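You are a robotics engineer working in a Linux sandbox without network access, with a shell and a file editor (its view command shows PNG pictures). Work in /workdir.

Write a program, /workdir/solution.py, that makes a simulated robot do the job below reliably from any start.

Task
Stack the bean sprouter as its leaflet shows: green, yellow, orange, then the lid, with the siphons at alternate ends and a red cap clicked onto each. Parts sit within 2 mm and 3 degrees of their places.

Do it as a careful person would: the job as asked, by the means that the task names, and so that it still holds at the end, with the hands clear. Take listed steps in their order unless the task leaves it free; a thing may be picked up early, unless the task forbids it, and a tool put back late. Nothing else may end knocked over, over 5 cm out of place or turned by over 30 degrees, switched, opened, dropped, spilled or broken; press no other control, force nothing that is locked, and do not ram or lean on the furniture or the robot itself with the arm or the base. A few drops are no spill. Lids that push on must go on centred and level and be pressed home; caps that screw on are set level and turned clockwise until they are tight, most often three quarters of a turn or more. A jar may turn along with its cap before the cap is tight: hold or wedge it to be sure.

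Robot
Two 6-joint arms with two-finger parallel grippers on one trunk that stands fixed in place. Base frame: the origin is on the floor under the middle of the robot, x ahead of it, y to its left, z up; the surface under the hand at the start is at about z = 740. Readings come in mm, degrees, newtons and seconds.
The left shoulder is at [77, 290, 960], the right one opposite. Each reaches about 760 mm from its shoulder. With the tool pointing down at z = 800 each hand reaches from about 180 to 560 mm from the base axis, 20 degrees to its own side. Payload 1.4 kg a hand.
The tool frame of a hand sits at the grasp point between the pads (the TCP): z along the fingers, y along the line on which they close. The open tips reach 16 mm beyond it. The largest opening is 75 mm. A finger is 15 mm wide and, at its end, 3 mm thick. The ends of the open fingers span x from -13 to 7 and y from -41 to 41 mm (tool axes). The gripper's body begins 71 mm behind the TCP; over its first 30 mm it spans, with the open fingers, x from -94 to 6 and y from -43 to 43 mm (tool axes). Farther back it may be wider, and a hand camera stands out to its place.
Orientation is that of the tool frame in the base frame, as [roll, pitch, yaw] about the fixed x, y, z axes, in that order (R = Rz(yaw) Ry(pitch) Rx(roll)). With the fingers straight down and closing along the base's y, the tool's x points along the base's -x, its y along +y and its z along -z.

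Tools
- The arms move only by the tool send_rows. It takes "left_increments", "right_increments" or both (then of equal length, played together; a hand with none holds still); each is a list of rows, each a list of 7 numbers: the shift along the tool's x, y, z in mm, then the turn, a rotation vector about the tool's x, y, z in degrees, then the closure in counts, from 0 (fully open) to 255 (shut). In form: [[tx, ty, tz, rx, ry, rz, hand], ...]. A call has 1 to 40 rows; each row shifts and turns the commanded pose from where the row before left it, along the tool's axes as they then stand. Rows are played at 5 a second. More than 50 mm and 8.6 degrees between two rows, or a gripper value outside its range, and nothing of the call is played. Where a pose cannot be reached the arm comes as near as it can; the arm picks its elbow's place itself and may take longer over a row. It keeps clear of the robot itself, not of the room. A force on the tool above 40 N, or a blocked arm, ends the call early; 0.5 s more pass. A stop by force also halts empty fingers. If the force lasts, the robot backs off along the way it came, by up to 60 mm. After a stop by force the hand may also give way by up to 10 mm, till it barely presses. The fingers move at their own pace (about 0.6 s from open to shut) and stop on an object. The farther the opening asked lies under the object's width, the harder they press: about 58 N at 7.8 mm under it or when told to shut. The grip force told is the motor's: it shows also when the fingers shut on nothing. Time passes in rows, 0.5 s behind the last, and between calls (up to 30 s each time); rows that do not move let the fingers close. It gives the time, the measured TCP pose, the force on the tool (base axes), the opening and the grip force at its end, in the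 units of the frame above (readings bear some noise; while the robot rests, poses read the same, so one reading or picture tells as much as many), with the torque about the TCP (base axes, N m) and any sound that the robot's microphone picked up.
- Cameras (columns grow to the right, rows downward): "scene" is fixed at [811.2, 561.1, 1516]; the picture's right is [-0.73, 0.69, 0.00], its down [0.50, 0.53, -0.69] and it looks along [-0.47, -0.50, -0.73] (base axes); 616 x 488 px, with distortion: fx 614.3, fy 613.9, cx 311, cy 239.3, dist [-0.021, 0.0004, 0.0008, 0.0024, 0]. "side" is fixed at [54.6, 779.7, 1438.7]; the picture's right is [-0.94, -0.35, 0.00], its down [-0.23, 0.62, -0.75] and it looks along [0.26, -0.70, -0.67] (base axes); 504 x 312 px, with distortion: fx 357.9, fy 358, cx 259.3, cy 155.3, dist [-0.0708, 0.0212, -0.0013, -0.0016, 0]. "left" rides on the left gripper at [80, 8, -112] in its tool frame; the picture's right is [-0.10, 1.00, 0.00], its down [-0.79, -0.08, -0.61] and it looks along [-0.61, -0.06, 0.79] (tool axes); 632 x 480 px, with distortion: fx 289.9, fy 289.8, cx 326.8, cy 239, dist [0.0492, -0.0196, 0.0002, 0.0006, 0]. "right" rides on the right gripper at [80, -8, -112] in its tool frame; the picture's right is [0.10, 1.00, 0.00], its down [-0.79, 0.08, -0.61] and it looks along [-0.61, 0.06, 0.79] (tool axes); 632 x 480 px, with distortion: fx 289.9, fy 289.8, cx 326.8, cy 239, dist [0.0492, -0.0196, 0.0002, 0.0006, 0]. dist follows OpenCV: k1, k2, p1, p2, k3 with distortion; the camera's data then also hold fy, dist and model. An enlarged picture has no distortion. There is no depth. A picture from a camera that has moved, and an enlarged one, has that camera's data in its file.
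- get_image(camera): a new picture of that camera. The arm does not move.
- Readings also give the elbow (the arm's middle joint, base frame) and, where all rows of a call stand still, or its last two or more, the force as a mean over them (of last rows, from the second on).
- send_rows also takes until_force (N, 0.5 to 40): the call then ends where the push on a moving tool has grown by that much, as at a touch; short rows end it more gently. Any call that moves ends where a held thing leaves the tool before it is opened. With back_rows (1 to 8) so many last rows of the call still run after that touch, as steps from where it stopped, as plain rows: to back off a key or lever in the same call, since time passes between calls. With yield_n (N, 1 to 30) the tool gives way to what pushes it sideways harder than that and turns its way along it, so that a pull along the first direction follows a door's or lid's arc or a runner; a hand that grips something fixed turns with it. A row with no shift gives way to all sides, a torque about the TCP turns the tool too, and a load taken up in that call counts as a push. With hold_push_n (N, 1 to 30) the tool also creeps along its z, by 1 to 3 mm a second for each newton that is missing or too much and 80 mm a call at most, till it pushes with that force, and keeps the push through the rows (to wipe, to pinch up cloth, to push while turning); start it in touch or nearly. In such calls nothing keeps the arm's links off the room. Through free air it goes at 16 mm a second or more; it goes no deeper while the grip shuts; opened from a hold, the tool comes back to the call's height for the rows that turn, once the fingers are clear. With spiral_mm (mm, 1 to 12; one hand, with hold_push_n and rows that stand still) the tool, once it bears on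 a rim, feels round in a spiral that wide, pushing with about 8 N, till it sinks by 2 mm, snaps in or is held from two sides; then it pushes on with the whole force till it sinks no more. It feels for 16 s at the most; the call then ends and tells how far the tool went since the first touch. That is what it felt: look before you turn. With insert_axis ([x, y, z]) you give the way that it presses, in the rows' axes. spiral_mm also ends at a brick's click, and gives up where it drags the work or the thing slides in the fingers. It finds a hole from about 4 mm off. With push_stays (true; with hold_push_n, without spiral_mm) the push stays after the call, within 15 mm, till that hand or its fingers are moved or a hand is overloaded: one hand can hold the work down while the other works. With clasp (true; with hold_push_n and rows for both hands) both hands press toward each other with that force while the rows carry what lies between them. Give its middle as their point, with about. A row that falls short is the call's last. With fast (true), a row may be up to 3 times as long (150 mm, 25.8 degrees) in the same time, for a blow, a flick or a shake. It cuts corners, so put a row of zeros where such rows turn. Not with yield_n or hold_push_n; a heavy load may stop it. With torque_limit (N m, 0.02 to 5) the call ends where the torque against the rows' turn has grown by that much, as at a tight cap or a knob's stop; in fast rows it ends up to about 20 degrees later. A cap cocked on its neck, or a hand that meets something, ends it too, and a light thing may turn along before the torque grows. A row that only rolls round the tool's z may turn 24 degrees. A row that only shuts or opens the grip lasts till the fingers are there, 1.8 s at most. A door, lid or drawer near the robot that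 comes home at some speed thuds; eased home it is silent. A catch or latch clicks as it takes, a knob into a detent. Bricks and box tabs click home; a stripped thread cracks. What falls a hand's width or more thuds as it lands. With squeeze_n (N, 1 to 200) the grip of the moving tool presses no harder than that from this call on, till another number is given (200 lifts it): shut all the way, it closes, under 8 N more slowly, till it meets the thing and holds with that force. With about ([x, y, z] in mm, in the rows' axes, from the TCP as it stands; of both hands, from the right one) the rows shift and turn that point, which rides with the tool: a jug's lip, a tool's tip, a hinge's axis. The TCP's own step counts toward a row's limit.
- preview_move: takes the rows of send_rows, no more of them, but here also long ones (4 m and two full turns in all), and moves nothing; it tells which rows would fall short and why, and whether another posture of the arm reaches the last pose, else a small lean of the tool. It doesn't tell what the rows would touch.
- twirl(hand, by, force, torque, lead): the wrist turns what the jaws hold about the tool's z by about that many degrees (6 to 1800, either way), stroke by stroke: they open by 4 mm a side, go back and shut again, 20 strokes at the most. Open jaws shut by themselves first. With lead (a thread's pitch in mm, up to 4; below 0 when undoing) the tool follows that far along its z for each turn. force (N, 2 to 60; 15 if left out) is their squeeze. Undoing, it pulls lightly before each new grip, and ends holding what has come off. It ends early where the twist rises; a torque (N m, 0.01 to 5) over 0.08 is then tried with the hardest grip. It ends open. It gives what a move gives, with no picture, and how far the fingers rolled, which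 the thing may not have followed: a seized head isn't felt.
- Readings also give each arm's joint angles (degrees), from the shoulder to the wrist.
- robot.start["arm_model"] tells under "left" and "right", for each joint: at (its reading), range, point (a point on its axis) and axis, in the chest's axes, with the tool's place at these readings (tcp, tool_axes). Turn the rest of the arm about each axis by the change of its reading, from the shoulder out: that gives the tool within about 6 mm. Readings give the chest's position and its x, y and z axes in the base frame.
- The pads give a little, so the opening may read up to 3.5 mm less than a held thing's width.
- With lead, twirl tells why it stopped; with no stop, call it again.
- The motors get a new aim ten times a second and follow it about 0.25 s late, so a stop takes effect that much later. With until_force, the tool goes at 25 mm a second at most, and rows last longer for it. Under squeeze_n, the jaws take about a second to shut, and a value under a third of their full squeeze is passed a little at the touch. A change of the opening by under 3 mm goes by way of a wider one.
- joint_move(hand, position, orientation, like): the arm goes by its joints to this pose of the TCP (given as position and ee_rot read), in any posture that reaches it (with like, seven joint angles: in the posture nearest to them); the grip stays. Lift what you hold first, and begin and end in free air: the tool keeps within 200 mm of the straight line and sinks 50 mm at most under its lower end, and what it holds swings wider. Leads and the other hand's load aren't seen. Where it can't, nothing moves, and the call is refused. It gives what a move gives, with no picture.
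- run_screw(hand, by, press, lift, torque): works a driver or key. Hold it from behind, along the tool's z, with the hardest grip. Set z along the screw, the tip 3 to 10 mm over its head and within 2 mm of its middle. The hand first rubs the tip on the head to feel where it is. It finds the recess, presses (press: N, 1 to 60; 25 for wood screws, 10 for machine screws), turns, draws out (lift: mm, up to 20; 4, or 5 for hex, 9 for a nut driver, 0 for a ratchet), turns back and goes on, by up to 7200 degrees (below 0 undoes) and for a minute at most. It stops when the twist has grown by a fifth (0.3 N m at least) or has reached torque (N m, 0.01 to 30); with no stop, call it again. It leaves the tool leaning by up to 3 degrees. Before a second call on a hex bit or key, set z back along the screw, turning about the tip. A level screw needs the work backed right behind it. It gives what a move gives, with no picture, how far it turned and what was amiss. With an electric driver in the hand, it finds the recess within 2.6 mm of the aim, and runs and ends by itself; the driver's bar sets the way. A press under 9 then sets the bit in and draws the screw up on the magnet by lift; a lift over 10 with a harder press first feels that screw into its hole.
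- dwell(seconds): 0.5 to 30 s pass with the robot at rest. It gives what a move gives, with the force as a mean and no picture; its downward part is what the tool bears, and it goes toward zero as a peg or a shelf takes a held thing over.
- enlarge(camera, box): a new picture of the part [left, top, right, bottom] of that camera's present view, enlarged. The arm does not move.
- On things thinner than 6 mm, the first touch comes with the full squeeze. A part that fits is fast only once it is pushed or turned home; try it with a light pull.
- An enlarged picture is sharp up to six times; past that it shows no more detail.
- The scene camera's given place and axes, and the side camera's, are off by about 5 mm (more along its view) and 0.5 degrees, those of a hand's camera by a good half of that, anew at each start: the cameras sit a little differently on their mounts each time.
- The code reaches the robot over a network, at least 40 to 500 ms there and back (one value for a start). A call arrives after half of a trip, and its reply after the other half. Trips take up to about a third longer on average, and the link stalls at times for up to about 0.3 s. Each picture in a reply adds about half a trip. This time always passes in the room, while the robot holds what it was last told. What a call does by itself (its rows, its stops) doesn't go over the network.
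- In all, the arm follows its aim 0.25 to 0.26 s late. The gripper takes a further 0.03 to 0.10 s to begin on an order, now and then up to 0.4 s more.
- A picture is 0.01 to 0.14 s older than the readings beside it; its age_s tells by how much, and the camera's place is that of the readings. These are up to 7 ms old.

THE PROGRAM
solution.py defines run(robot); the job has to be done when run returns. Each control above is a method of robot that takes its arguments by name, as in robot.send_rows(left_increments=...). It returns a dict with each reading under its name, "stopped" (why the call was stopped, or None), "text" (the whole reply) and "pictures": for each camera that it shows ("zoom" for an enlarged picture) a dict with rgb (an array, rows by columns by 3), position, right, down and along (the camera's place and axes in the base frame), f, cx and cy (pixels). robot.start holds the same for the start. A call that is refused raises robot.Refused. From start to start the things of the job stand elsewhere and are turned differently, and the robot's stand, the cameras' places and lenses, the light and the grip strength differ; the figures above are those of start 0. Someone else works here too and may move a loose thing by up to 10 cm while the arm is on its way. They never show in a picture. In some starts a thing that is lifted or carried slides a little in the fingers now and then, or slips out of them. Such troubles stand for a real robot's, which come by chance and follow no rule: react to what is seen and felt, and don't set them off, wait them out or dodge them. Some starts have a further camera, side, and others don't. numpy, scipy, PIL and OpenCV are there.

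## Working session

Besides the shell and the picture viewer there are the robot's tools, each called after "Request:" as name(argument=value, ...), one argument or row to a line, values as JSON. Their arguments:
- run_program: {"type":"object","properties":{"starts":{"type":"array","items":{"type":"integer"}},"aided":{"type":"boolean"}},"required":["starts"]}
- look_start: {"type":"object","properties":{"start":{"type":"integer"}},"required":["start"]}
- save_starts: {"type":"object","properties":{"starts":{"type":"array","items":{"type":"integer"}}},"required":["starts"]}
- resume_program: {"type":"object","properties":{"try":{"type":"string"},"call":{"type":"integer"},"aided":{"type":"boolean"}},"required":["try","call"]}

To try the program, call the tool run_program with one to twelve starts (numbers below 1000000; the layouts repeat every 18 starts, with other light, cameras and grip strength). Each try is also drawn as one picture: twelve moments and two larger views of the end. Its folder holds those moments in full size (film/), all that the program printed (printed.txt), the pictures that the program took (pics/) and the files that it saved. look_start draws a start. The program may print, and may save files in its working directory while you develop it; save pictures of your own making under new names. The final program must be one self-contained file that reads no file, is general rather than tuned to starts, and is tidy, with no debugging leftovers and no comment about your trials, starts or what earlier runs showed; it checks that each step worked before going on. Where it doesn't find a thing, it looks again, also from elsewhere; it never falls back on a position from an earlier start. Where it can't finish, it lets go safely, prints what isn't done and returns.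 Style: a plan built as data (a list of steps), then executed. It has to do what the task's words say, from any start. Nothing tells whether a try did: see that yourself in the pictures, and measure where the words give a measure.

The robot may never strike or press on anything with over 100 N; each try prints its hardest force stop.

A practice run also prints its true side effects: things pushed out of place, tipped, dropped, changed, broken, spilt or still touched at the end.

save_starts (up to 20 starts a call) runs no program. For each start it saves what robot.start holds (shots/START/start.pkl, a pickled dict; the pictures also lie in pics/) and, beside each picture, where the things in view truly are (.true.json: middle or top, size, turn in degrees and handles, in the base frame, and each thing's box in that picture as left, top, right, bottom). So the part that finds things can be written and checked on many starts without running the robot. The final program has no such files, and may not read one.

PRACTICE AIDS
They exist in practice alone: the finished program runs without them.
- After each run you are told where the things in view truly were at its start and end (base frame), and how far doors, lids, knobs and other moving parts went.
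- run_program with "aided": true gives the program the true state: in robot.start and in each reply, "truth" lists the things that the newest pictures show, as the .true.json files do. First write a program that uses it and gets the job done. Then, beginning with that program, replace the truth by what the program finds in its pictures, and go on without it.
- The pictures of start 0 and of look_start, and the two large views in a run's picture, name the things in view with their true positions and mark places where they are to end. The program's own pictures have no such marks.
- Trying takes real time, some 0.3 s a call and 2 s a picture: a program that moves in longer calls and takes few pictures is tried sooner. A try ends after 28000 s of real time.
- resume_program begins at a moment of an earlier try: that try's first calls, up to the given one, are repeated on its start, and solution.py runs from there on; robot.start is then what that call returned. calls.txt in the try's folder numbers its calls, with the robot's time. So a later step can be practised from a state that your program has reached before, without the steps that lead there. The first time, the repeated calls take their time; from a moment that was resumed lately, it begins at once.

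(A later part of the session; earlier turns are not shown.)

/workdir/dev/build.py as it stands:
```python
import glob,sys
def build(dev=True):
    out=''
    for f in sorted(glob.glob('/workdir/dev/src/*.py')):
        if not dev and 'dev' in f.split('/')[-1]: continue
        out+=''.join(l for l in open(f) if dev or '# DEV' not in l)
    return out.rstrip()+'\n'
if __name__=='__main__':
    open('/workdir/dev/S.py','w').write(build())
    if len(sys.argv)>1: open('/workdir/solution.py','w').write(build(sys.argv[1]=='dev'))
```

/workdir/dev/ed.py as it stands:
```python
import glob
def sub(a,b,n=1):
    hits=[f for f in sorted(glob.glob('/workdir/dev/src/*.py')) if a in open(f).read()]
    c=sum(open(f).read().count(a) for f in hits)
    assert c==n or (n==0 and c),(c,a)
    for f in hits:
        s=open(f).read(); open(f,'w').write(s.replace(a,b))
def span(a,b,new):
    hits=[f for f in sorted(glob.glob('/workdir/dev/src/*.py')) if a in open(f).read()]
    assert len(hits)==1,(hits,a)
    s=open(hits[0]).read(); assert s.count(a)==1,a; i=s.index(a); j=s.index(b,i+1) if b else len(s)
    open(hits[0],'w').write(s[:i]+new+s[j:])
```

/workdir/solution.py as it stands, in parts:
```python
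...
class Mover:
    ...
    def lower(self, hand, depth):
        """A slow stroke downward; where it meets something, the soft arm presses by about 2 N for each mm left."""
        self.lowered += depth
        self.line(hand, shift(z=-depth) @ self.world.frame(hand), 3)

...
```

Request:
run_program(
  starts=[9701,9702,9703,9704],
  aided=true,
)

```text
start 9701: the program ran to its end; ended at 1208 s after 1068 calls; force stops 0; side effects: none; picture: runs/058_start9701/film.png
truly, at the start (base frame, mm): sprouter drip dish middle [384.0, -4.0, 763.0], turned -63.0 degrees; green seed tray middle [289.0, 234.0, 762.0], turned 14.0 degrees; yellow seed tray middle [479.0, -204.0, 762.0], turned -90.0 degrees; orange seed tray middle [465.0, 296.0, 762.0], turned -101.0 degrees; sprouter lid middle [319.0, -210.0, 756.0], turned 116.0 degrees; siphon cap middle [253.0, 107.0, 750.0], turned -93.0 degrees; siphon cap middle [195.0, 48.0, 750.0], turned 104.0 degrees; siphon cap middle [205.0, -5.0, 750.0], turned 34.0 degrees; cone disc middle [264.0, -425.0, 771.0], turned -90.0 degrees; cone disc middle [354.0, -425.0, 771.0], turned -90.0 degrees; red sealing ring middle [454.0, -420.0, 761.0], turned -90.0 degrees; cone disc middle [264.0, -520.0, 771.0], turned -90.0 degrees; cone disc middle [354.0, -520.0, 771.0], turned -90.0 degrees; drying board middle [364.0, -520.0, 760.0], turned -90.0 degrees
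truly, at the end (base frame, mm): sprouter drip dish middle [384.0, -3.0, 763.0], turned -63.0 degrees; green seed tray middle [384.0, -3.0, 800.0], turned -63.0 degrees; yellow seed tray middle [384.0, -2.0, 836.0], turned 117.0 degrees; orange seed tray middle [384.0, -3.0, 872.0], turned -63.0 degrees; sprouter lid middle [384.0, -3.0, 902.0], turned 117.0 degrees; siphon cap middle [403.0, -40.0, 873.0], turned -90.0 degrees; sprouter leaflet middle [678.0, 9.0, 873.0], turned -91.0 degrees; cone disc middle [354.0, -425.0, 771.0], turned -90.0 degrees; red sealing ring middle [454.0, -420.0, 761.0], turned -90.0 degrees; cone disc middle [264.0, -425.0, 771.0], turned -90.0 degrees
green on dish: 0.4 mm and 0.0 degrees off
cap onto green: cap 1 has left the fingers
cap on green: clicked
yellow on green: 0.6 mm and 0.0 degrees off
cap onto yellow: cap 3 has left the fingers
cap on yellow: clicked
orange on yellow: 0.5 mm and 0.2 degrees off
cap onto orange: cap 2 has left the fingers
cap on orange: clicked
lid on orange: 0.6 mm and 0.1 degrees off
The sprouter is stacked.

start 9702: the program ran to its end; ended at 559 s after 468 calls; force stops 0; side effects: none; picture: runs/058_start9702/film.png
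truly, at the start (base frame, mm): sprouter drip dish middle [411.0, 45.0, 763.0], turned 89.0 degrees; green seed tray middle [313.0, 353.0, 762.0], turned 70.0 degrees; yellow seed tray middle [489.0, -167.0, 762.0], turned 111.0 degrees; orange seed tray middle [542.0, 310.0, 762.0], turned -121.0 degrees; sprouter lid middle [301.0, -153.0, 756.0], turned 134.0 degrees; siphon cap middle [316.0, 200.0, 750.0], turned -49.0 degrees; siphon cap middle [267.0, 156.0, 750.0], turned 11.0 degrees; siphon cap middle [253.0, 107.0, 750.0], turned 77.0 degrees; cone disc middle [354.0, -375.0, 771.0], turned -90.0 degrees; cone disc middle [264.0, -375.0, 771.0], turned -90.0 degrees; red sealing ring middle [454.0, -370.0, 761.0], turned -90.0 degrees; sprouter leaflet middle [689.0, -31.0, 873.0], turned -91.0 degrees; cone disc middle [354.0, -470.0, 771.0], turned -90.0 degrees; cone disc middle [264.0, -470.0, 771.0], turned -90.0 degrees; drying board middle [364.0, -470.0, 760.0], turned -90.0 degrees; drum hood middle [454.0, -470.0, 777.0], turned -90.0 degrees
truly, at the end (base frame, mm): sprouter drip dish middle [414.0, 42.0, 763.0], turned 93.0 degrees; green seed tray middle [415.0, 42.0, 800.0], turned -87.0 degrees; yellow seed tray middle [489.0, -167.0, 762.0], turned 111.0 degrees; orange seed tray middle [542.0, 310.0, 762.0], turned -121.0 degrees; sprouter lid middle [301.0, -153.0, 756.0], turned 134.0 degrees; siphon cap middle [455.0, -12.0, 798.0], turned 61.0 degrees; siphon cap middle [267.0, 156.0, 750.0], turned 11.0 degrees; siphon cap middle [253.0, 107.0, 750.0], turned 77.0 degrees; sprouter leaflet middle [689.0, -31.0, 873.0], turned -91.0 degrees; cone disc middle [354.0, -375.0, 771.0], turned -90.0 degrees; red sealing ring middle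 [454.0, -370.0, 761.0], turned -90.0 degrees; cone disc middle [264.0, -375.0, 771.0], turned -90.0 degrees
green on dish: 0.3 mm and 0.0 degrees off
cap onto green: cap 3 has left the fingers
Traceback (most recent call last):
  File "solution.py", line 2131, in run
    print(f"{step.part} on {step.base}: {job.perform(step)}")
                                         ~~~~~~~~~~~^^^^^^
  File "solution.py", line 2069, in perform
    self.assemble(step)
    ~~~~~~~~~~~~~^^^^^^
  File "solution.py", line 2102, in assemble
    raise Trouble("too many attempts")
<run_path>.Trouble: too many attempts
Giving up: too many attempts
Not done: cap onto green
Not done: yellow onto green
Not done: cap onto yellow
Not done: orange onto yellow
Not done: cap onto orange
Not done: lid onto orange

start 9703: the program ran to its end; ended at 1278 s after 914 calls; force stops 6, the hardest at 40 N; side effects: none; picture: runs/058_start9703/film.png
truly, at the start (base frame, mm): sprouter drip dish middle [476.0, -39.0, 763.0], turned -167.0 degrees; green seed tray middle [293.0, 165.0, 762.0], turned -97.0 degrees; yellow seed tray middle [440.0, -337.0, 762.0], turned 178.0 degrees; orange seed tray middle [485.0, 204.0, 762.0], turned 108.0 degrees; sprouter lid middle [307.0, -167.0, 756.0], turned -95.0 degrees; siphon cap middle [235.0, 60.0, 750.0], turned -2.0 degrees; siphon cap middle [248.0, -13.0, 750.0], turned 37.0 degrees; siphon cap middle [323.0, 7.0, 750.0], turned -93.0 degrees; cone disc middle [354.0, -475.0, 771.0], turned -90.0 degrees; cone disc middle [264.0, -475.0, 771.0], turned -90.0 degrees; red sealing ring middle [454.0, -470.0, 761.0], turned -90.0 degrees; cone disc middle [354.0, -570.0, 771.0], turned -90.0 degrees; cone disc middle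 [264.0, -570.0, 771.0], turned -90.0 degrees; drying board middle [364.0, -570.0, 760.0], turned -90.0 degrees; drum hood middle [454.0, -570.0, 777.0], turned -90.0 degrees; sprouter leaflet middle [695.0, -36.0, 873.0], turned -96.0 degrees
truly, at the end (base frame, mm): sprouter drip dish middle [477.0, -38.0, 763.0], turned -167.0 degrees; green seed tray middle [477.0, -38.0, 800.0], turned 13.0 degrees; yellow seed tray middle [478.0, -37.0, 836.0], turned -167.0 degrees; orange seed tray middle [477.0, -38.0, 872.0], turned 13.0 degrees; sprouter lid middle [477.0, -38.0, 902.0], turned -167.0 degrees; siphon cap middle [518.0, -28.0, 873.0], turned 47.0 degrees; siphon cap middle [437.0, -47.0, 837.0], turned 157.0 degrees; sprouter leaflet middle [695.0, -36.0, 873.0], turned -96.0 degrees
green on dish: 0.1 mm and 0.1 degrees off
cap onto green: cap 2 has left the fingers
cap on green: clicked
yellow on green: 0.5 mm and 0.2 degrees off
cap onto yellow: cap 3 has left the fingers
cap on yellow: clicked
orange onto yellow: orange has left the fingers
orange on yellow: 0.4 mm and 0.1 degrees off
cap onto orange: the right hand fell short
cap onto orange: the right hand was stopped: stopped in row 4 (right hand): the force on the tool passed its limit at 40 N (the readings are from after the stop); the commanded pose is now the measured one
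cap onto orange: the right hand was stopped: stopped in row 5 (right hand): the force on the tool passed its limit at 40 N (the readings are from after the stop); the commanded pose is now the measured one
cap onto orange: the right hand was stopped: stopped in row 3 (right hand): the force on the tool passed its limit at 40 N (the readings are from after the stop); the commanded pose is now the measured one
cap onto orange: the right hand was stopped: stopped in row 4 (right hand): the force on the tool passed its limit at 40 N (the readings are from after the stop); the commanded pose is now the measured one
cap onto orange: the right hand was stopped: stopped in row 5 (right hand): the force on the tool passed its limit at 40 N (the readings are from after the stop); the commanded pose is now the measured one
cap onto orange: the right hand was stopped: stopped in row 5 (right hand): the force on the tool passed its limit at 40 N (the readings are from after the stop); the commanded pose is now the measured one
cap on orange: clicked
lid on orange: 0.8 mm and 0.1 degrees off
The sprouter is stacked.

start 9704: the program ran to its end; ended at 462 s after 408 calls; force stops 0; side effects: none; picture: runs/058_start9704/film.png
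truly, at the start (base frame, mm): sprouter drip dish middle [550.0, 112.0, 763.0], turned 176.0 degrees; green seed tray middle [401.0, 333.0, 762.0], turned 97.0 degrees; yellow seed tray middle [622.0, -164.0, 762.0], turned -5.0 degrees; orange seed tray middle [565.0, 273.0, 762.0], turned 82.0 degrees; sprouter lid middle [446.0, -177.0, 756.0], turned -91.0 degrees; siphon cap middle [434.0, 48.0, 750.0], turned 173.0 degrees; siphon cap middle [351.0, 177.0, 750.0], turned 21.0 degrees; siphon cap middle [462.0, -5.0, 750.0], turned -63.0 degrees; cone disc middle [364.0, -375.0, 771.0], turned -90.0 degrees; cone disc middle [454.0, -375.0, 771.0], turned -90.0 degrees; cone disc middle [364.0, -470.0, 771.0], turned -90.0 degrees; red sealing ring middle [554.0, -370.0, 761.0], turned -90.0 degrees; cone disc middle [454.0, -470.0, 771.0], turned -90.0 degrees; drying board middle [464.0, -470.0, 760.0], turned -90.0 degrees
truly, at the end (base frame, mm): sprouter drip dish middle [549.0, 109.0, 763.0], turned 179.0 degrees; green seed tray middle [550.0, 109.0, 800.0], turned 179.0 degrees; yellow seed tray middle [622.0, -164.0, 762.0], turned -5.0 degrees; orange seed tray middle [565.0, 273.0, 762.0], turned 82.0 degrees; sprouter lid middle [446.0, -177.0, 756.0], turned -91.0 degrees; siphon cap middle [484.0, 67.0, 800.0], turned 27.0 degrees; siphon cap middle [351.0, 177.0, 750.0], turned 21.0 degrees; siphon cap middle [462.0, -5.0, 750.0], turned -63.0 degrees; cone disc middle [454.0, -375.0, 771.0], turned -90.0 degrees; sprouter leaflet middle [805.0, 164.0, 873.0], turned -78.0 degrees; cone disc middle [364.0, -375.0, 771.0], turned -90.0 degrees; red sealing ring middle [554.0, -370.0, 761.0], turned -90.0 degrees; cone disc middle [454.0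, -470.0, 771.0], turned -90.0 degrees; drum hood middle [554.0, -470.0, 777.0], turned -90.0 degrees; cone disc middle [364.0, -470.0, 771.0], turned -90.0 degrees; drying board middle [464.0, -470.0, 760.0], turned -90.0 degrees
green on dish: 0.4 mm and 0.3 degrees off
cap onto green: cap 2 has left the fingers
Traceback (most recent call last):
  File "solution.py", line 2131, in run
    print(f"{step.part} on {step.base}: {job.perform(step)}")
                                         ~~~~~~~~~~~^^^^^^
  File "solution.py", line 2069, in perform
    self.assemble(step)
    ~~~~~~~~~~~~~^^^^^^
  File "solution.py", line 2102, in assemble
    raise Trouble("too many attempts")
<run_path>.Trouble: too many attempts
Giving up: too many attempts
Not done: cap onto green
Not done: yellow onto green
Not done: cap onto yellow
Not done: orange onto yellow
Not done: cap onto orange
Not done: lid onto orange
```

```bash
cd /workdir/dev && for s in 9701 9702 9704; do W=250 ./lg 58_$s | grep -E "MOVE cap.*None|cap rests" | sed -E 's/cap rests.*true/true/; s/ q .* to / to /; s/ off.*//; s/ err.*//; s/base None grasp [^l]*//; s/MOVE cap . //' | head -14 | tr '\n' ';'; echo; done; n=$(./lg 58_9703 | grep "fell short" | cut -d' ' -f1); W=150 ./lg 58_9703 $((n-22)) $((n+25)) "fit#|loosened|watch"
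```

```text
113 true [375 -76 800] -81 tilt 0;115 right cost 3.1 lean 0 to [372.2 -61.7 790.5];132 true [375 -75 800] -81 tilt 0;134 right cost 3 lean 0 to [371.6 -60.8 790.3];149 true [366 -60 798] -145 tilt 88;151 right cost 30.5 lean 90 to [302.1 -64.7 748.4];208 true [299 -73 748] -25 tilt 88;211 right cost 5.3 lean 50 to [252.3 181.7 739.8];254 true [255 184 750] -54 tilt 0;426 true [321 30 836] 27 tilt 0;428 left cost 4.3 lean 12 to [332.2 15.6 824.1];449 true [333 19 834] 49 tilt 88;451 right cost 31.9 lean 90 to [265.4 63.7 750.9];488 true [277 72 748] 135 tilt 88;
185 true [452 -17 800] 25 tilt 0;185 right cost 9.6 lean 36 to [449.7 1.7 788.2];208 true [451 -14 800] 38 tilt 0;210 right cost 3.9 lean 12 to [450.3 7.2 790.7];230 true [452 -16 800] 37 tilt 0;232 right cost 4.4 lean 12 to [451 4.8 790.3];247 true [453 -17 800] 37 tilt 0;249 right cost 6.8 lean 12 to [451.9 3.2 790.4];266 true [454 -18 800] 35 tilt 0;268 left cost 9.5 lean 36 to [452.7 2.6 790.4];289 true [456 -19 800] 32 tilt 0;291 left cost 9.6 lean 36 to [451.5 -0.1 789.7];310 true [457 -18 800] 31 tilt 0;312 right cost 9.4 lean 36 to [451.9 0.8 789.7];
136 true [485 77 800] 10 tilt 0;136 left cost 4.8 lean 12 to [512 77.8 790.9];155 true [483 76 800] 21 tilt 0;157 left cost 9.9 lean 36 to [506.7 78.5 789.3];181 true [483 71 800] 25 tilt 0;183 left cost 18.1 lean 36 to [502.4 76.6 789.1];201 true [483 71 800] 25 tilt 0;203 left cost 25 lean 36 to [502.3 75.7 788.7];222 true [483 70 800] 25 tilt 0;224 left cost 16.3 lean 36 to [505.7 72.2 789];243 true [484 72 800] 25 tilt 0;245 left cost 16.1 lean 36 to [505.5 72.6 789.4];264 true [486 70 800] 24 tilt 0;266 left cost 9.7 lean 36 to [503.9 75 789];
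669 grasp miss [-0.2 0.4 1.1 -0.3 0.1 -0.2]
670 rows right 1 [218.9 74.1 769.6] F [0.6 0.4 1.1] gap 14.9 
672 rows right 9 [219.1 74.8 819.5] F [1.6 2.2 -0.6] gap 14.9 
677 route right 35 44
678 rows right 40 [509.5 -14.1 942.9] F [4.9 3.2 1.2] gap 14.9 
679 rows right 4 [509.1 -14.7 933] F [2.8 2.1 1.1] gap 14.9 
680 route left 43 11
681 rows left 11 [367.3 91.2 1068.1] F [-0.2 0.8 -0.3] gap 15.5 
690 rows right 1 [510 -5.2 941.6] F [-5 -3.6 -1.6] gap 14.9 
691 rows right 3 [517.1 10.8 929.8] F [-11 -7.9 -5.4] gap 14.9 arm can: row 2 (row 2: the arm can't take that pose from this posture; short by 5 mm an
691 PRINT cap onto orange: the right hand fell short
692 preview rt: row 1 2 4 (row 1: the arm can't take that pose from this posture; short by 4 
693 preview rt: row 2 3 4 5 (row 2: the arm can't take that pose from this posture; short by 7
695 rows right 5 [498.4 1.2 897.8] F [-2.5 -3 -4] gap 14.9 stopped in row 4 (right hand): the force on the tool passed its limit at 40 N (the readings
695 PRINT cap onto orange: the right hand was stopped: stopped in row 4 (right hand): the force on the tool passed its limit at 40 N (the readings are
696 preview rt: row 3 5 (row 3: the arm can't take that pose from this posture; short by 6 mm 
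697 preview rt: row 2 3 4 5 (row 2: the arm can't take that pose from this posture; short by 8
699 rows right 5 [484.5 1.6 936] F [-0.6 -0.6 -0.6] gap 14.9 
700 route left 39 24
701 rows left 24 [249.7 261.9 890.5] F [-1.7 -2.2 1.1] gap 15.5 
706 route right 26 55
707 rows right 40 [497.1 11 930.7] F [0.7 1 -2] gap 14.8 stopped in row 5 (right hand): the force on the tool passed its limit at 40 N (the readings a
707 PRINT cap onto orange: the right hand was stopped: stopped in row 5 (right hand): the force on the tool passed its limit at 40 N (the readings are
708 preview rt: row 2 4 (row 2: the arm can't take that pose from this posture; short by 7 mm 
709 preview rt: row 1 2 3 4 5 (row 1: the arm can't take that pose from this posture; short b
711 rows right 5 [494.3 12.4 930.9] F [2.9 2.5 -0.5] gap 14.8 stopped in row 3 (right hand): the force on the tool passed its limit at 40 N (the readi
711 PRINT cap onto orange: the right hand was stopped: stopped in row 3 (right hand): the force on the tool passed its limit at 40 N (the readings are
712 preview rt: row 2 3 4 (row 2: the arm can't take that pose from this posture; short by 6 
713 preview rt: row 2 3 4 5 (row 2: the arm can't take that pose from this posture; short by 1
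715 rows right 5 [493.6 15.9 930.9] F [-4.5 -2.6 -3] gap 14.8 stopped in row 4 (right hand): the force on the tool passed its limit at 40 N (the readi
715 PRINT cap onto orange: the right hand was stopped: stopped in row 4 (right hand): the force on the tool passed its limit at 40 N (the readings are
716 preview rt: row 2 4 (row 2: the arm can't take that pose from this posture; short by 7 mm 
```

View /workdir/runs/058_start9703/film.png

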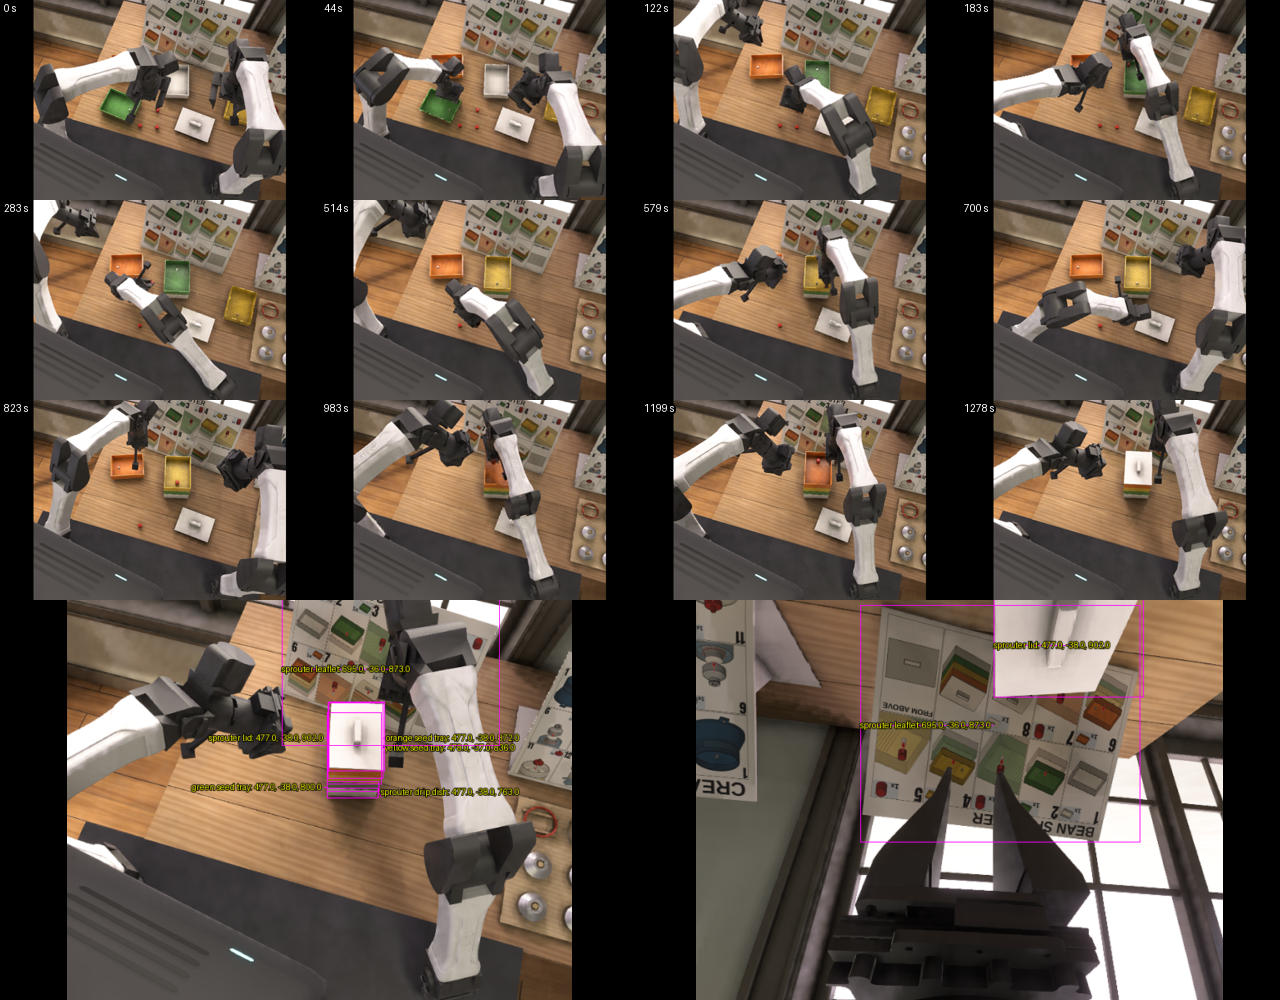

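```bash
cd /workdir/dev && W=170 ./lg 58_9702 211 228 "loosened|watch|route|green|lid|orange|yellow"; echo; W=170 ./lg 58_9704 140 153 "loosened|watch|route|green|lid|orange|yellow"; ./lg 58_9703 | grep -E "MOVE cap.*None|cap rests" | sed -E 's/cap rests.*true/true/; s/ q .* to / to /; s/ off.*//; s/ err.*//; s/base None grasp [^l]*//; s/MOVE cap . //' | tr '\n' ';'
```

```text
212 rows left 15 [230.2 100.7 951.7] F [1.9 -0.6 -0.1] gap 0 
216 rows right 40 [395.1 -32 883] F [-1.4 -2.1 -0.4] gap 0.1 
217 rows right 18 [452.1 -22 868.2] F [0.3 -0.1 0.9] gap 0.1 
218 fit#671 right cap sup 1.00 seen 0.83 sur 0.8 sc 7.7 d [-0.5 1.6 1 -0.1 -0.1 0.3] true [451 -14 800] 38 tilt 0 err [7.8 7.3 2.2]
219 rows right 3 [452.8 -23 853] F [-3.3 -3.5 -0.2] gap 0.1 
220 rows right 1 [452.7 -20.6 854.6] F [-1.6 -2.3 -0.2] gap 0.1 
221 fit#672 right cap sup 1.00 seen 0.65 sur 0.5 sc 7.6 d [-0.4 0.8 0.2 0.1 0 0.1] true [451 -14 800] 38 tilt 0 err [8 6.5 1.4]
222 rows right 6 [451.6 -20.4 830.8] F [-1.4 -1.8 -1] gap 0.1 
223 rows right 1 [451.8 -20.3 829.3] F [-1.5 -0.7 1.7] gap 0.1 
224 rows right 6 [445.6 -5.7 828.3] F [-2.7 -3.1 0.3] gap 0.1 
225 rows right 6 [445.1 -6.8 869.1] F [-0.6 -0.4 -0.4] gap 0.1 
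227 fit#681 left cap sup 0.85 seen 1.00 sur 0.2 sc 4.5 d [-2.7 2.2 0 0 0 0] true [452 -16 800] 37 tilt 0 err [11.4 2.7 -0.5]
227 fit#682 left cap sup 0.74 seen 1.00 sur 0.3 sc 4.6 d [5 3.9 -0.2 0 0 0] true [452 -16 800] 37 tilt 0 err [9.1 4.4 -0.3]
227 fit#683 left cap sup 0.29 seen 0.84 sur 0.5 sc 4.6 d [0 6 -1.8 -8.8 0 0] true [452 -16 800] 37 tilt 0 err [12.3 8.1 -3]
227 fit#684 left cap sup 0.31 seen 1.00 sur 0.6 sc 4.5 d [0 7.1 -3.5 -10 0 0] true [452 -16 800] 37 tilt 0 err [5.3 4.3 -3]
227 fit#685 left cap sup 0.46 seen 0.68 sur 0.6 sc 4.4 d [-0.1 6.3 2.2 -9.5 0 0] true [452 -16 800] 37 tilt 0 err [6.1 2.6 -2.9]
227 fit#686 left cap sup 0.57 seen 0.79 sur 1 sc 4.4 d [-0.9 -1.1 6.3 -9.6 0 0] true [452 -16 800] 37 tilt 0 err [9.3 4.4 -2]
227 fit#687 left cap sup 0.36 seen 0.72 sur 1 sc 4.4 d [0 -0.8 2.9 18.6 0 0] true [452 -16 800] 37 tilt 0 err [11.8 4.7 -3]
227 fit#688 left cap sup 0.28 seen 1.00 sur 0.7 sc 4.6 d [0.1 -10.5 3.8 -10.1 0 0] true [452 -16 800] 37 tilt 0 err [5.5 4.1 -3.1]
227 fit#689 left cap sup 0.41 seen 0.69 sur 0.5 sc 4.6 d [0.1 -7.4 -0.1 4 0 0] true [452 -16 800] 37 tilt 0 err [6 0.7 -3.1]
227 fit#690 left cap sup 0.57 seen 0.76 sur 0.8 sc 4.6 d [-0.9 -1.9 -3.5 -8.2 0 0] true [452 -16 800] 37 tilt 0 err [11.3 2.8 -2.1]

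143 rows left 15 [488.1 79.8 862.9] F [-0.9 0.1 0.7] gap 0 
144 fit#342 left cap sup 0.90 seen 0.86 sur 0.2 sc 7.8 d [0 0 -0.3 0 0 0] true [485 77 800] 10 tilt 0 err [9.6 -3.9 1.1]
145 rows left 3 [487.2 80.1 851.5] F [0.1 0 1.5] gap 0 
146 fit#343 left cap sup 0.88 seen 0.73 sur 0.3 sc 7.8 d [0.1 0.4 -0.4 0 0 0] true [485 77 800] 10 tilt 0 err [9.6 -3.4 1]
147 rows left 6 [487.1 80.4 824.8] F [0.8 -0.5 2.9] gap 0 
148 rows left 1 [486.4 79.1 823.7] F [1.9 0.5 6.7] gap 0 
149 rows left 6 [505.3 82.6 820] F [-3.6 0.8 -0.1] gap 0 
150 rows left 6 [504.4 83.2 860.6] F [0.9 -0.8 -1.6] gap 0 
151 fit#345 left cap sup 0.98 seen 1.00 sur 1.4 sc 1.1 d [0.2 1.3 -0.4 0.2 -0.1 -0.2] true [351 177 750] 21 tilt 0 err [8.7 -2.3 -1.8]
151 fit#346 left cap sup 0.94 seen 1.00 sur 1.8 sc 1.4 d [0.3 -0.5 0.6 -0.1 0.1 0] true [462 -5 750] -63 tilt 0 err [9 -5.5 0.6]
152 fit#349 left cap sup 0.82 seen 0.83 sur 0.6 sc 8.2 d [-0.5 -2 0.2 0 -0.2 0] true [483 76 800] 21 tilt 0 err [10.2 -4.4 -0.2]
152 fit#350 left cap sup 0.72 seen 0.82 sur 0.5 sc 9 d [0.7 -2.5 0.4 0 -0.1 0] true [483 76 800] 21 tilt 0 err [10.1 -5 -0.8]
152 fit#351 left cap sup 0.35 seen 0.78 sur 0.6 sc 8.6 d [-0.1 -2.4 -4.7 -10.4 0 0] true [483 76 800] 21 tilt 0 err [5.9 -2.9 -2.7]
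152 fit#352 left cap sup 0.30 seen 0.61 sur 0.3 sc 8.7 d [0 -0.2 -4 -4.7 0 0] true [483 76 800] 21 tilt 0 err [7.4 -4.8 -2.9]
152 fit#353 left cap sup 0.46 seen 0.48 sur 0.6 sc 8.7 d [-0.1 3.3 -3 10.3 0 0] true [483 76 800] 21 tilt 0 err [9.3 -5.7 -2.8]
152 fit#354 left cap sup 0.34 seen 0.62 sur 0.6 sc 8.6 d [0 3.1 -2.5 10.8 0 0] true [483 76 800] 21 tilt 0 err [11.9 -5.2 -2.8]
152 fit#355 left cap sup 0.52 seen 0.71 sur 0.4 sc 8.4 d [0.1 1.5 3 5.2 0 0] true [483 76 800] 21 tilt 0 err [7.8 -3 -2.9]
152 fit#356 left cap sup 0.27 seen 0.67 sur 0.4 sc 8.4 d [-0.1 -1.3 6.7 -4.5 0 0] true [483 76 800] 21 tilt 0 err [5.7 -6.8 -2.8]
152 fit#357 left cap sup 0.54 seen 0.78 sur 0.6 sc 8.4 d [-0.2 -0.2 6.7 7 0 0] true [483 76 800] 21 tilt 0 err [9.3 -9.1 -2.6]
152 fit#358 left cap sup 0.23 seen 0.77 sur 0.6 sc 8.4 d [-0.1 -2.6 -2.8 -9.6 0 0] true [483 76 800] 21 tilt 0 err [8.1 -1 -2.8]
126 true [529 15 800] -156 tilt 0;126 left cost 7.9 lean 24 to [514.5 -6.2 790];164 true [525 8 798] 145 tilt 88;166 right cost 32 lean 57 to [424.8 58.1 737.5];201 true [426 69 750] -50 tilt 0;396 true [424 -93 836] -57 tilt 0 e;398 right cost 3.7 lean 0 to [432.2 -92.3 823.7];425 true [426 -90 836] -57 tilt 0;427 left cost 6.8 lean 24 to [431.1 -89.8 825.6];447 true [438 -79 834] -41 tilt 88;449 left cost 16.1 lean 52 to [372.3 27.8 740.2];490 true [372 29 750] -79 tilt 0;743 true [239 58 750] -3 tilt 0;
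```

```bash
cd /workdir/dev && python3 - <<'EOF'
from ed import sub
sub('self.mover.lower(move.hand, 3)','self.mover.lower(move.hand, 4.5)')
EOF
python3 build.py final && cd .. && awk 'length>120' solution.py; grep -nE "DEV|log\(|log_|truth|sabotage|fumble|open\(" solution.py; python3 -m py_compile solution.py && wc -l solution.py; python3 -m pyflakes solution.py 2>&1 | head; cd dev && OMP_NUM_THREADS=1 python3 pl.py 0 | cut -c1-90
```

```text
251:            red, green, blue = np.log(cv2.GaussianBlur(self.rgb, (0, 0), 0.6) + 6).transpose(2, 0, 1)
502:    white = np.log(view.rgb.min(2) + 20)
509:    red = np.log(view.rgb[..., 0] + 10)
516:    red, green, _ = np.log(cv2.GaussianBlur(view.rgb, (0, 0), 0.6) + 6).transpose(2, 0, 1)
886:    def reopen(self, tray):
2052:        self.assemble(Step(step.base, self.world.reopen(step.base)))
2071:                    world.reopen(name)
2113 solution.py
python3.13: No module named pyflakes
0/0: gL0.7 cL1.5 yR1.1 cL1.4 oL2.1 cR2.3 lL1.8 3s
1/0: gL1.1 cR2.9 yR1.1 cR2.0 oL2.2 cR3.1 lR1.6 2s
2/0: gL1.4 cL2.3 yR4.8 cL4.3 oL2.9 cL2.8 lL4.4 2s
3/0: gL0.6 cL1.6 yL1.4 cL1.4 oL2.3 cL2.2 lL1.8 2s
4/0: gL0.7 cL1.6 yR2.5 cL1.7 oL1.0 cL2.5 lL2.8 2s
5/0: gL1.0 cL3.2 yL1.7 cL1.4 oL1.5 cL2.0 lL1.3 2s
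6/0: gL1.1 cL1.8 yR3.8 cL4.3 oL5.0> oL1.6 cL3.0 lL4.9 7s
7/0: gL2.3 cR1.6 yR1.2 cR3.0 oL3.5 cR2.5 lR2.6 2s
8/0: gL0.7 cL1.4 yL1.2 cL1.4 oL0.7 cL1.6 lL1.8 2s
9/0: gL0.6 cL1.3 yL0.9 cL1.6 oL1.0 cL3.3 lL1.0 2s
10/0: gL0.7 cL2.1 yR1.2 cL2.7 oL1.5 cL1.7 lL1.8 3s
11/0: gL0.9 cL2.4 yL5.2 cL2.2 oL6.2> oL1.0 cL3.1 lL2.9 7s
12/0: gL0.7 cL6.0 yL1.5 cL3.4 oL2.5 cL2.6 lL3.2 2s
13/0: gL0.6 cL1.5 yL5.7 cL1.7 oL2.8 cL1.6 lL1.2 2s
14/0: gL0.7 cL1.5 yR1.9 cL1.6 oL1.0 cL1.6 lL1.8 2s
15/0: gL0.7 cL1.6 yR2.2 cL2.5 oL1.1 cL1.9 lR2.7 2s
16/0: gL0.6 cL5.5 yL1.0 cL1.9 oL0.8 cL3.7 lL0.9 3s
17/0: gL0.7 cR1.6 yR1.8 cR3.2 oL1.1 cR6.4 lR1.7 3s
```

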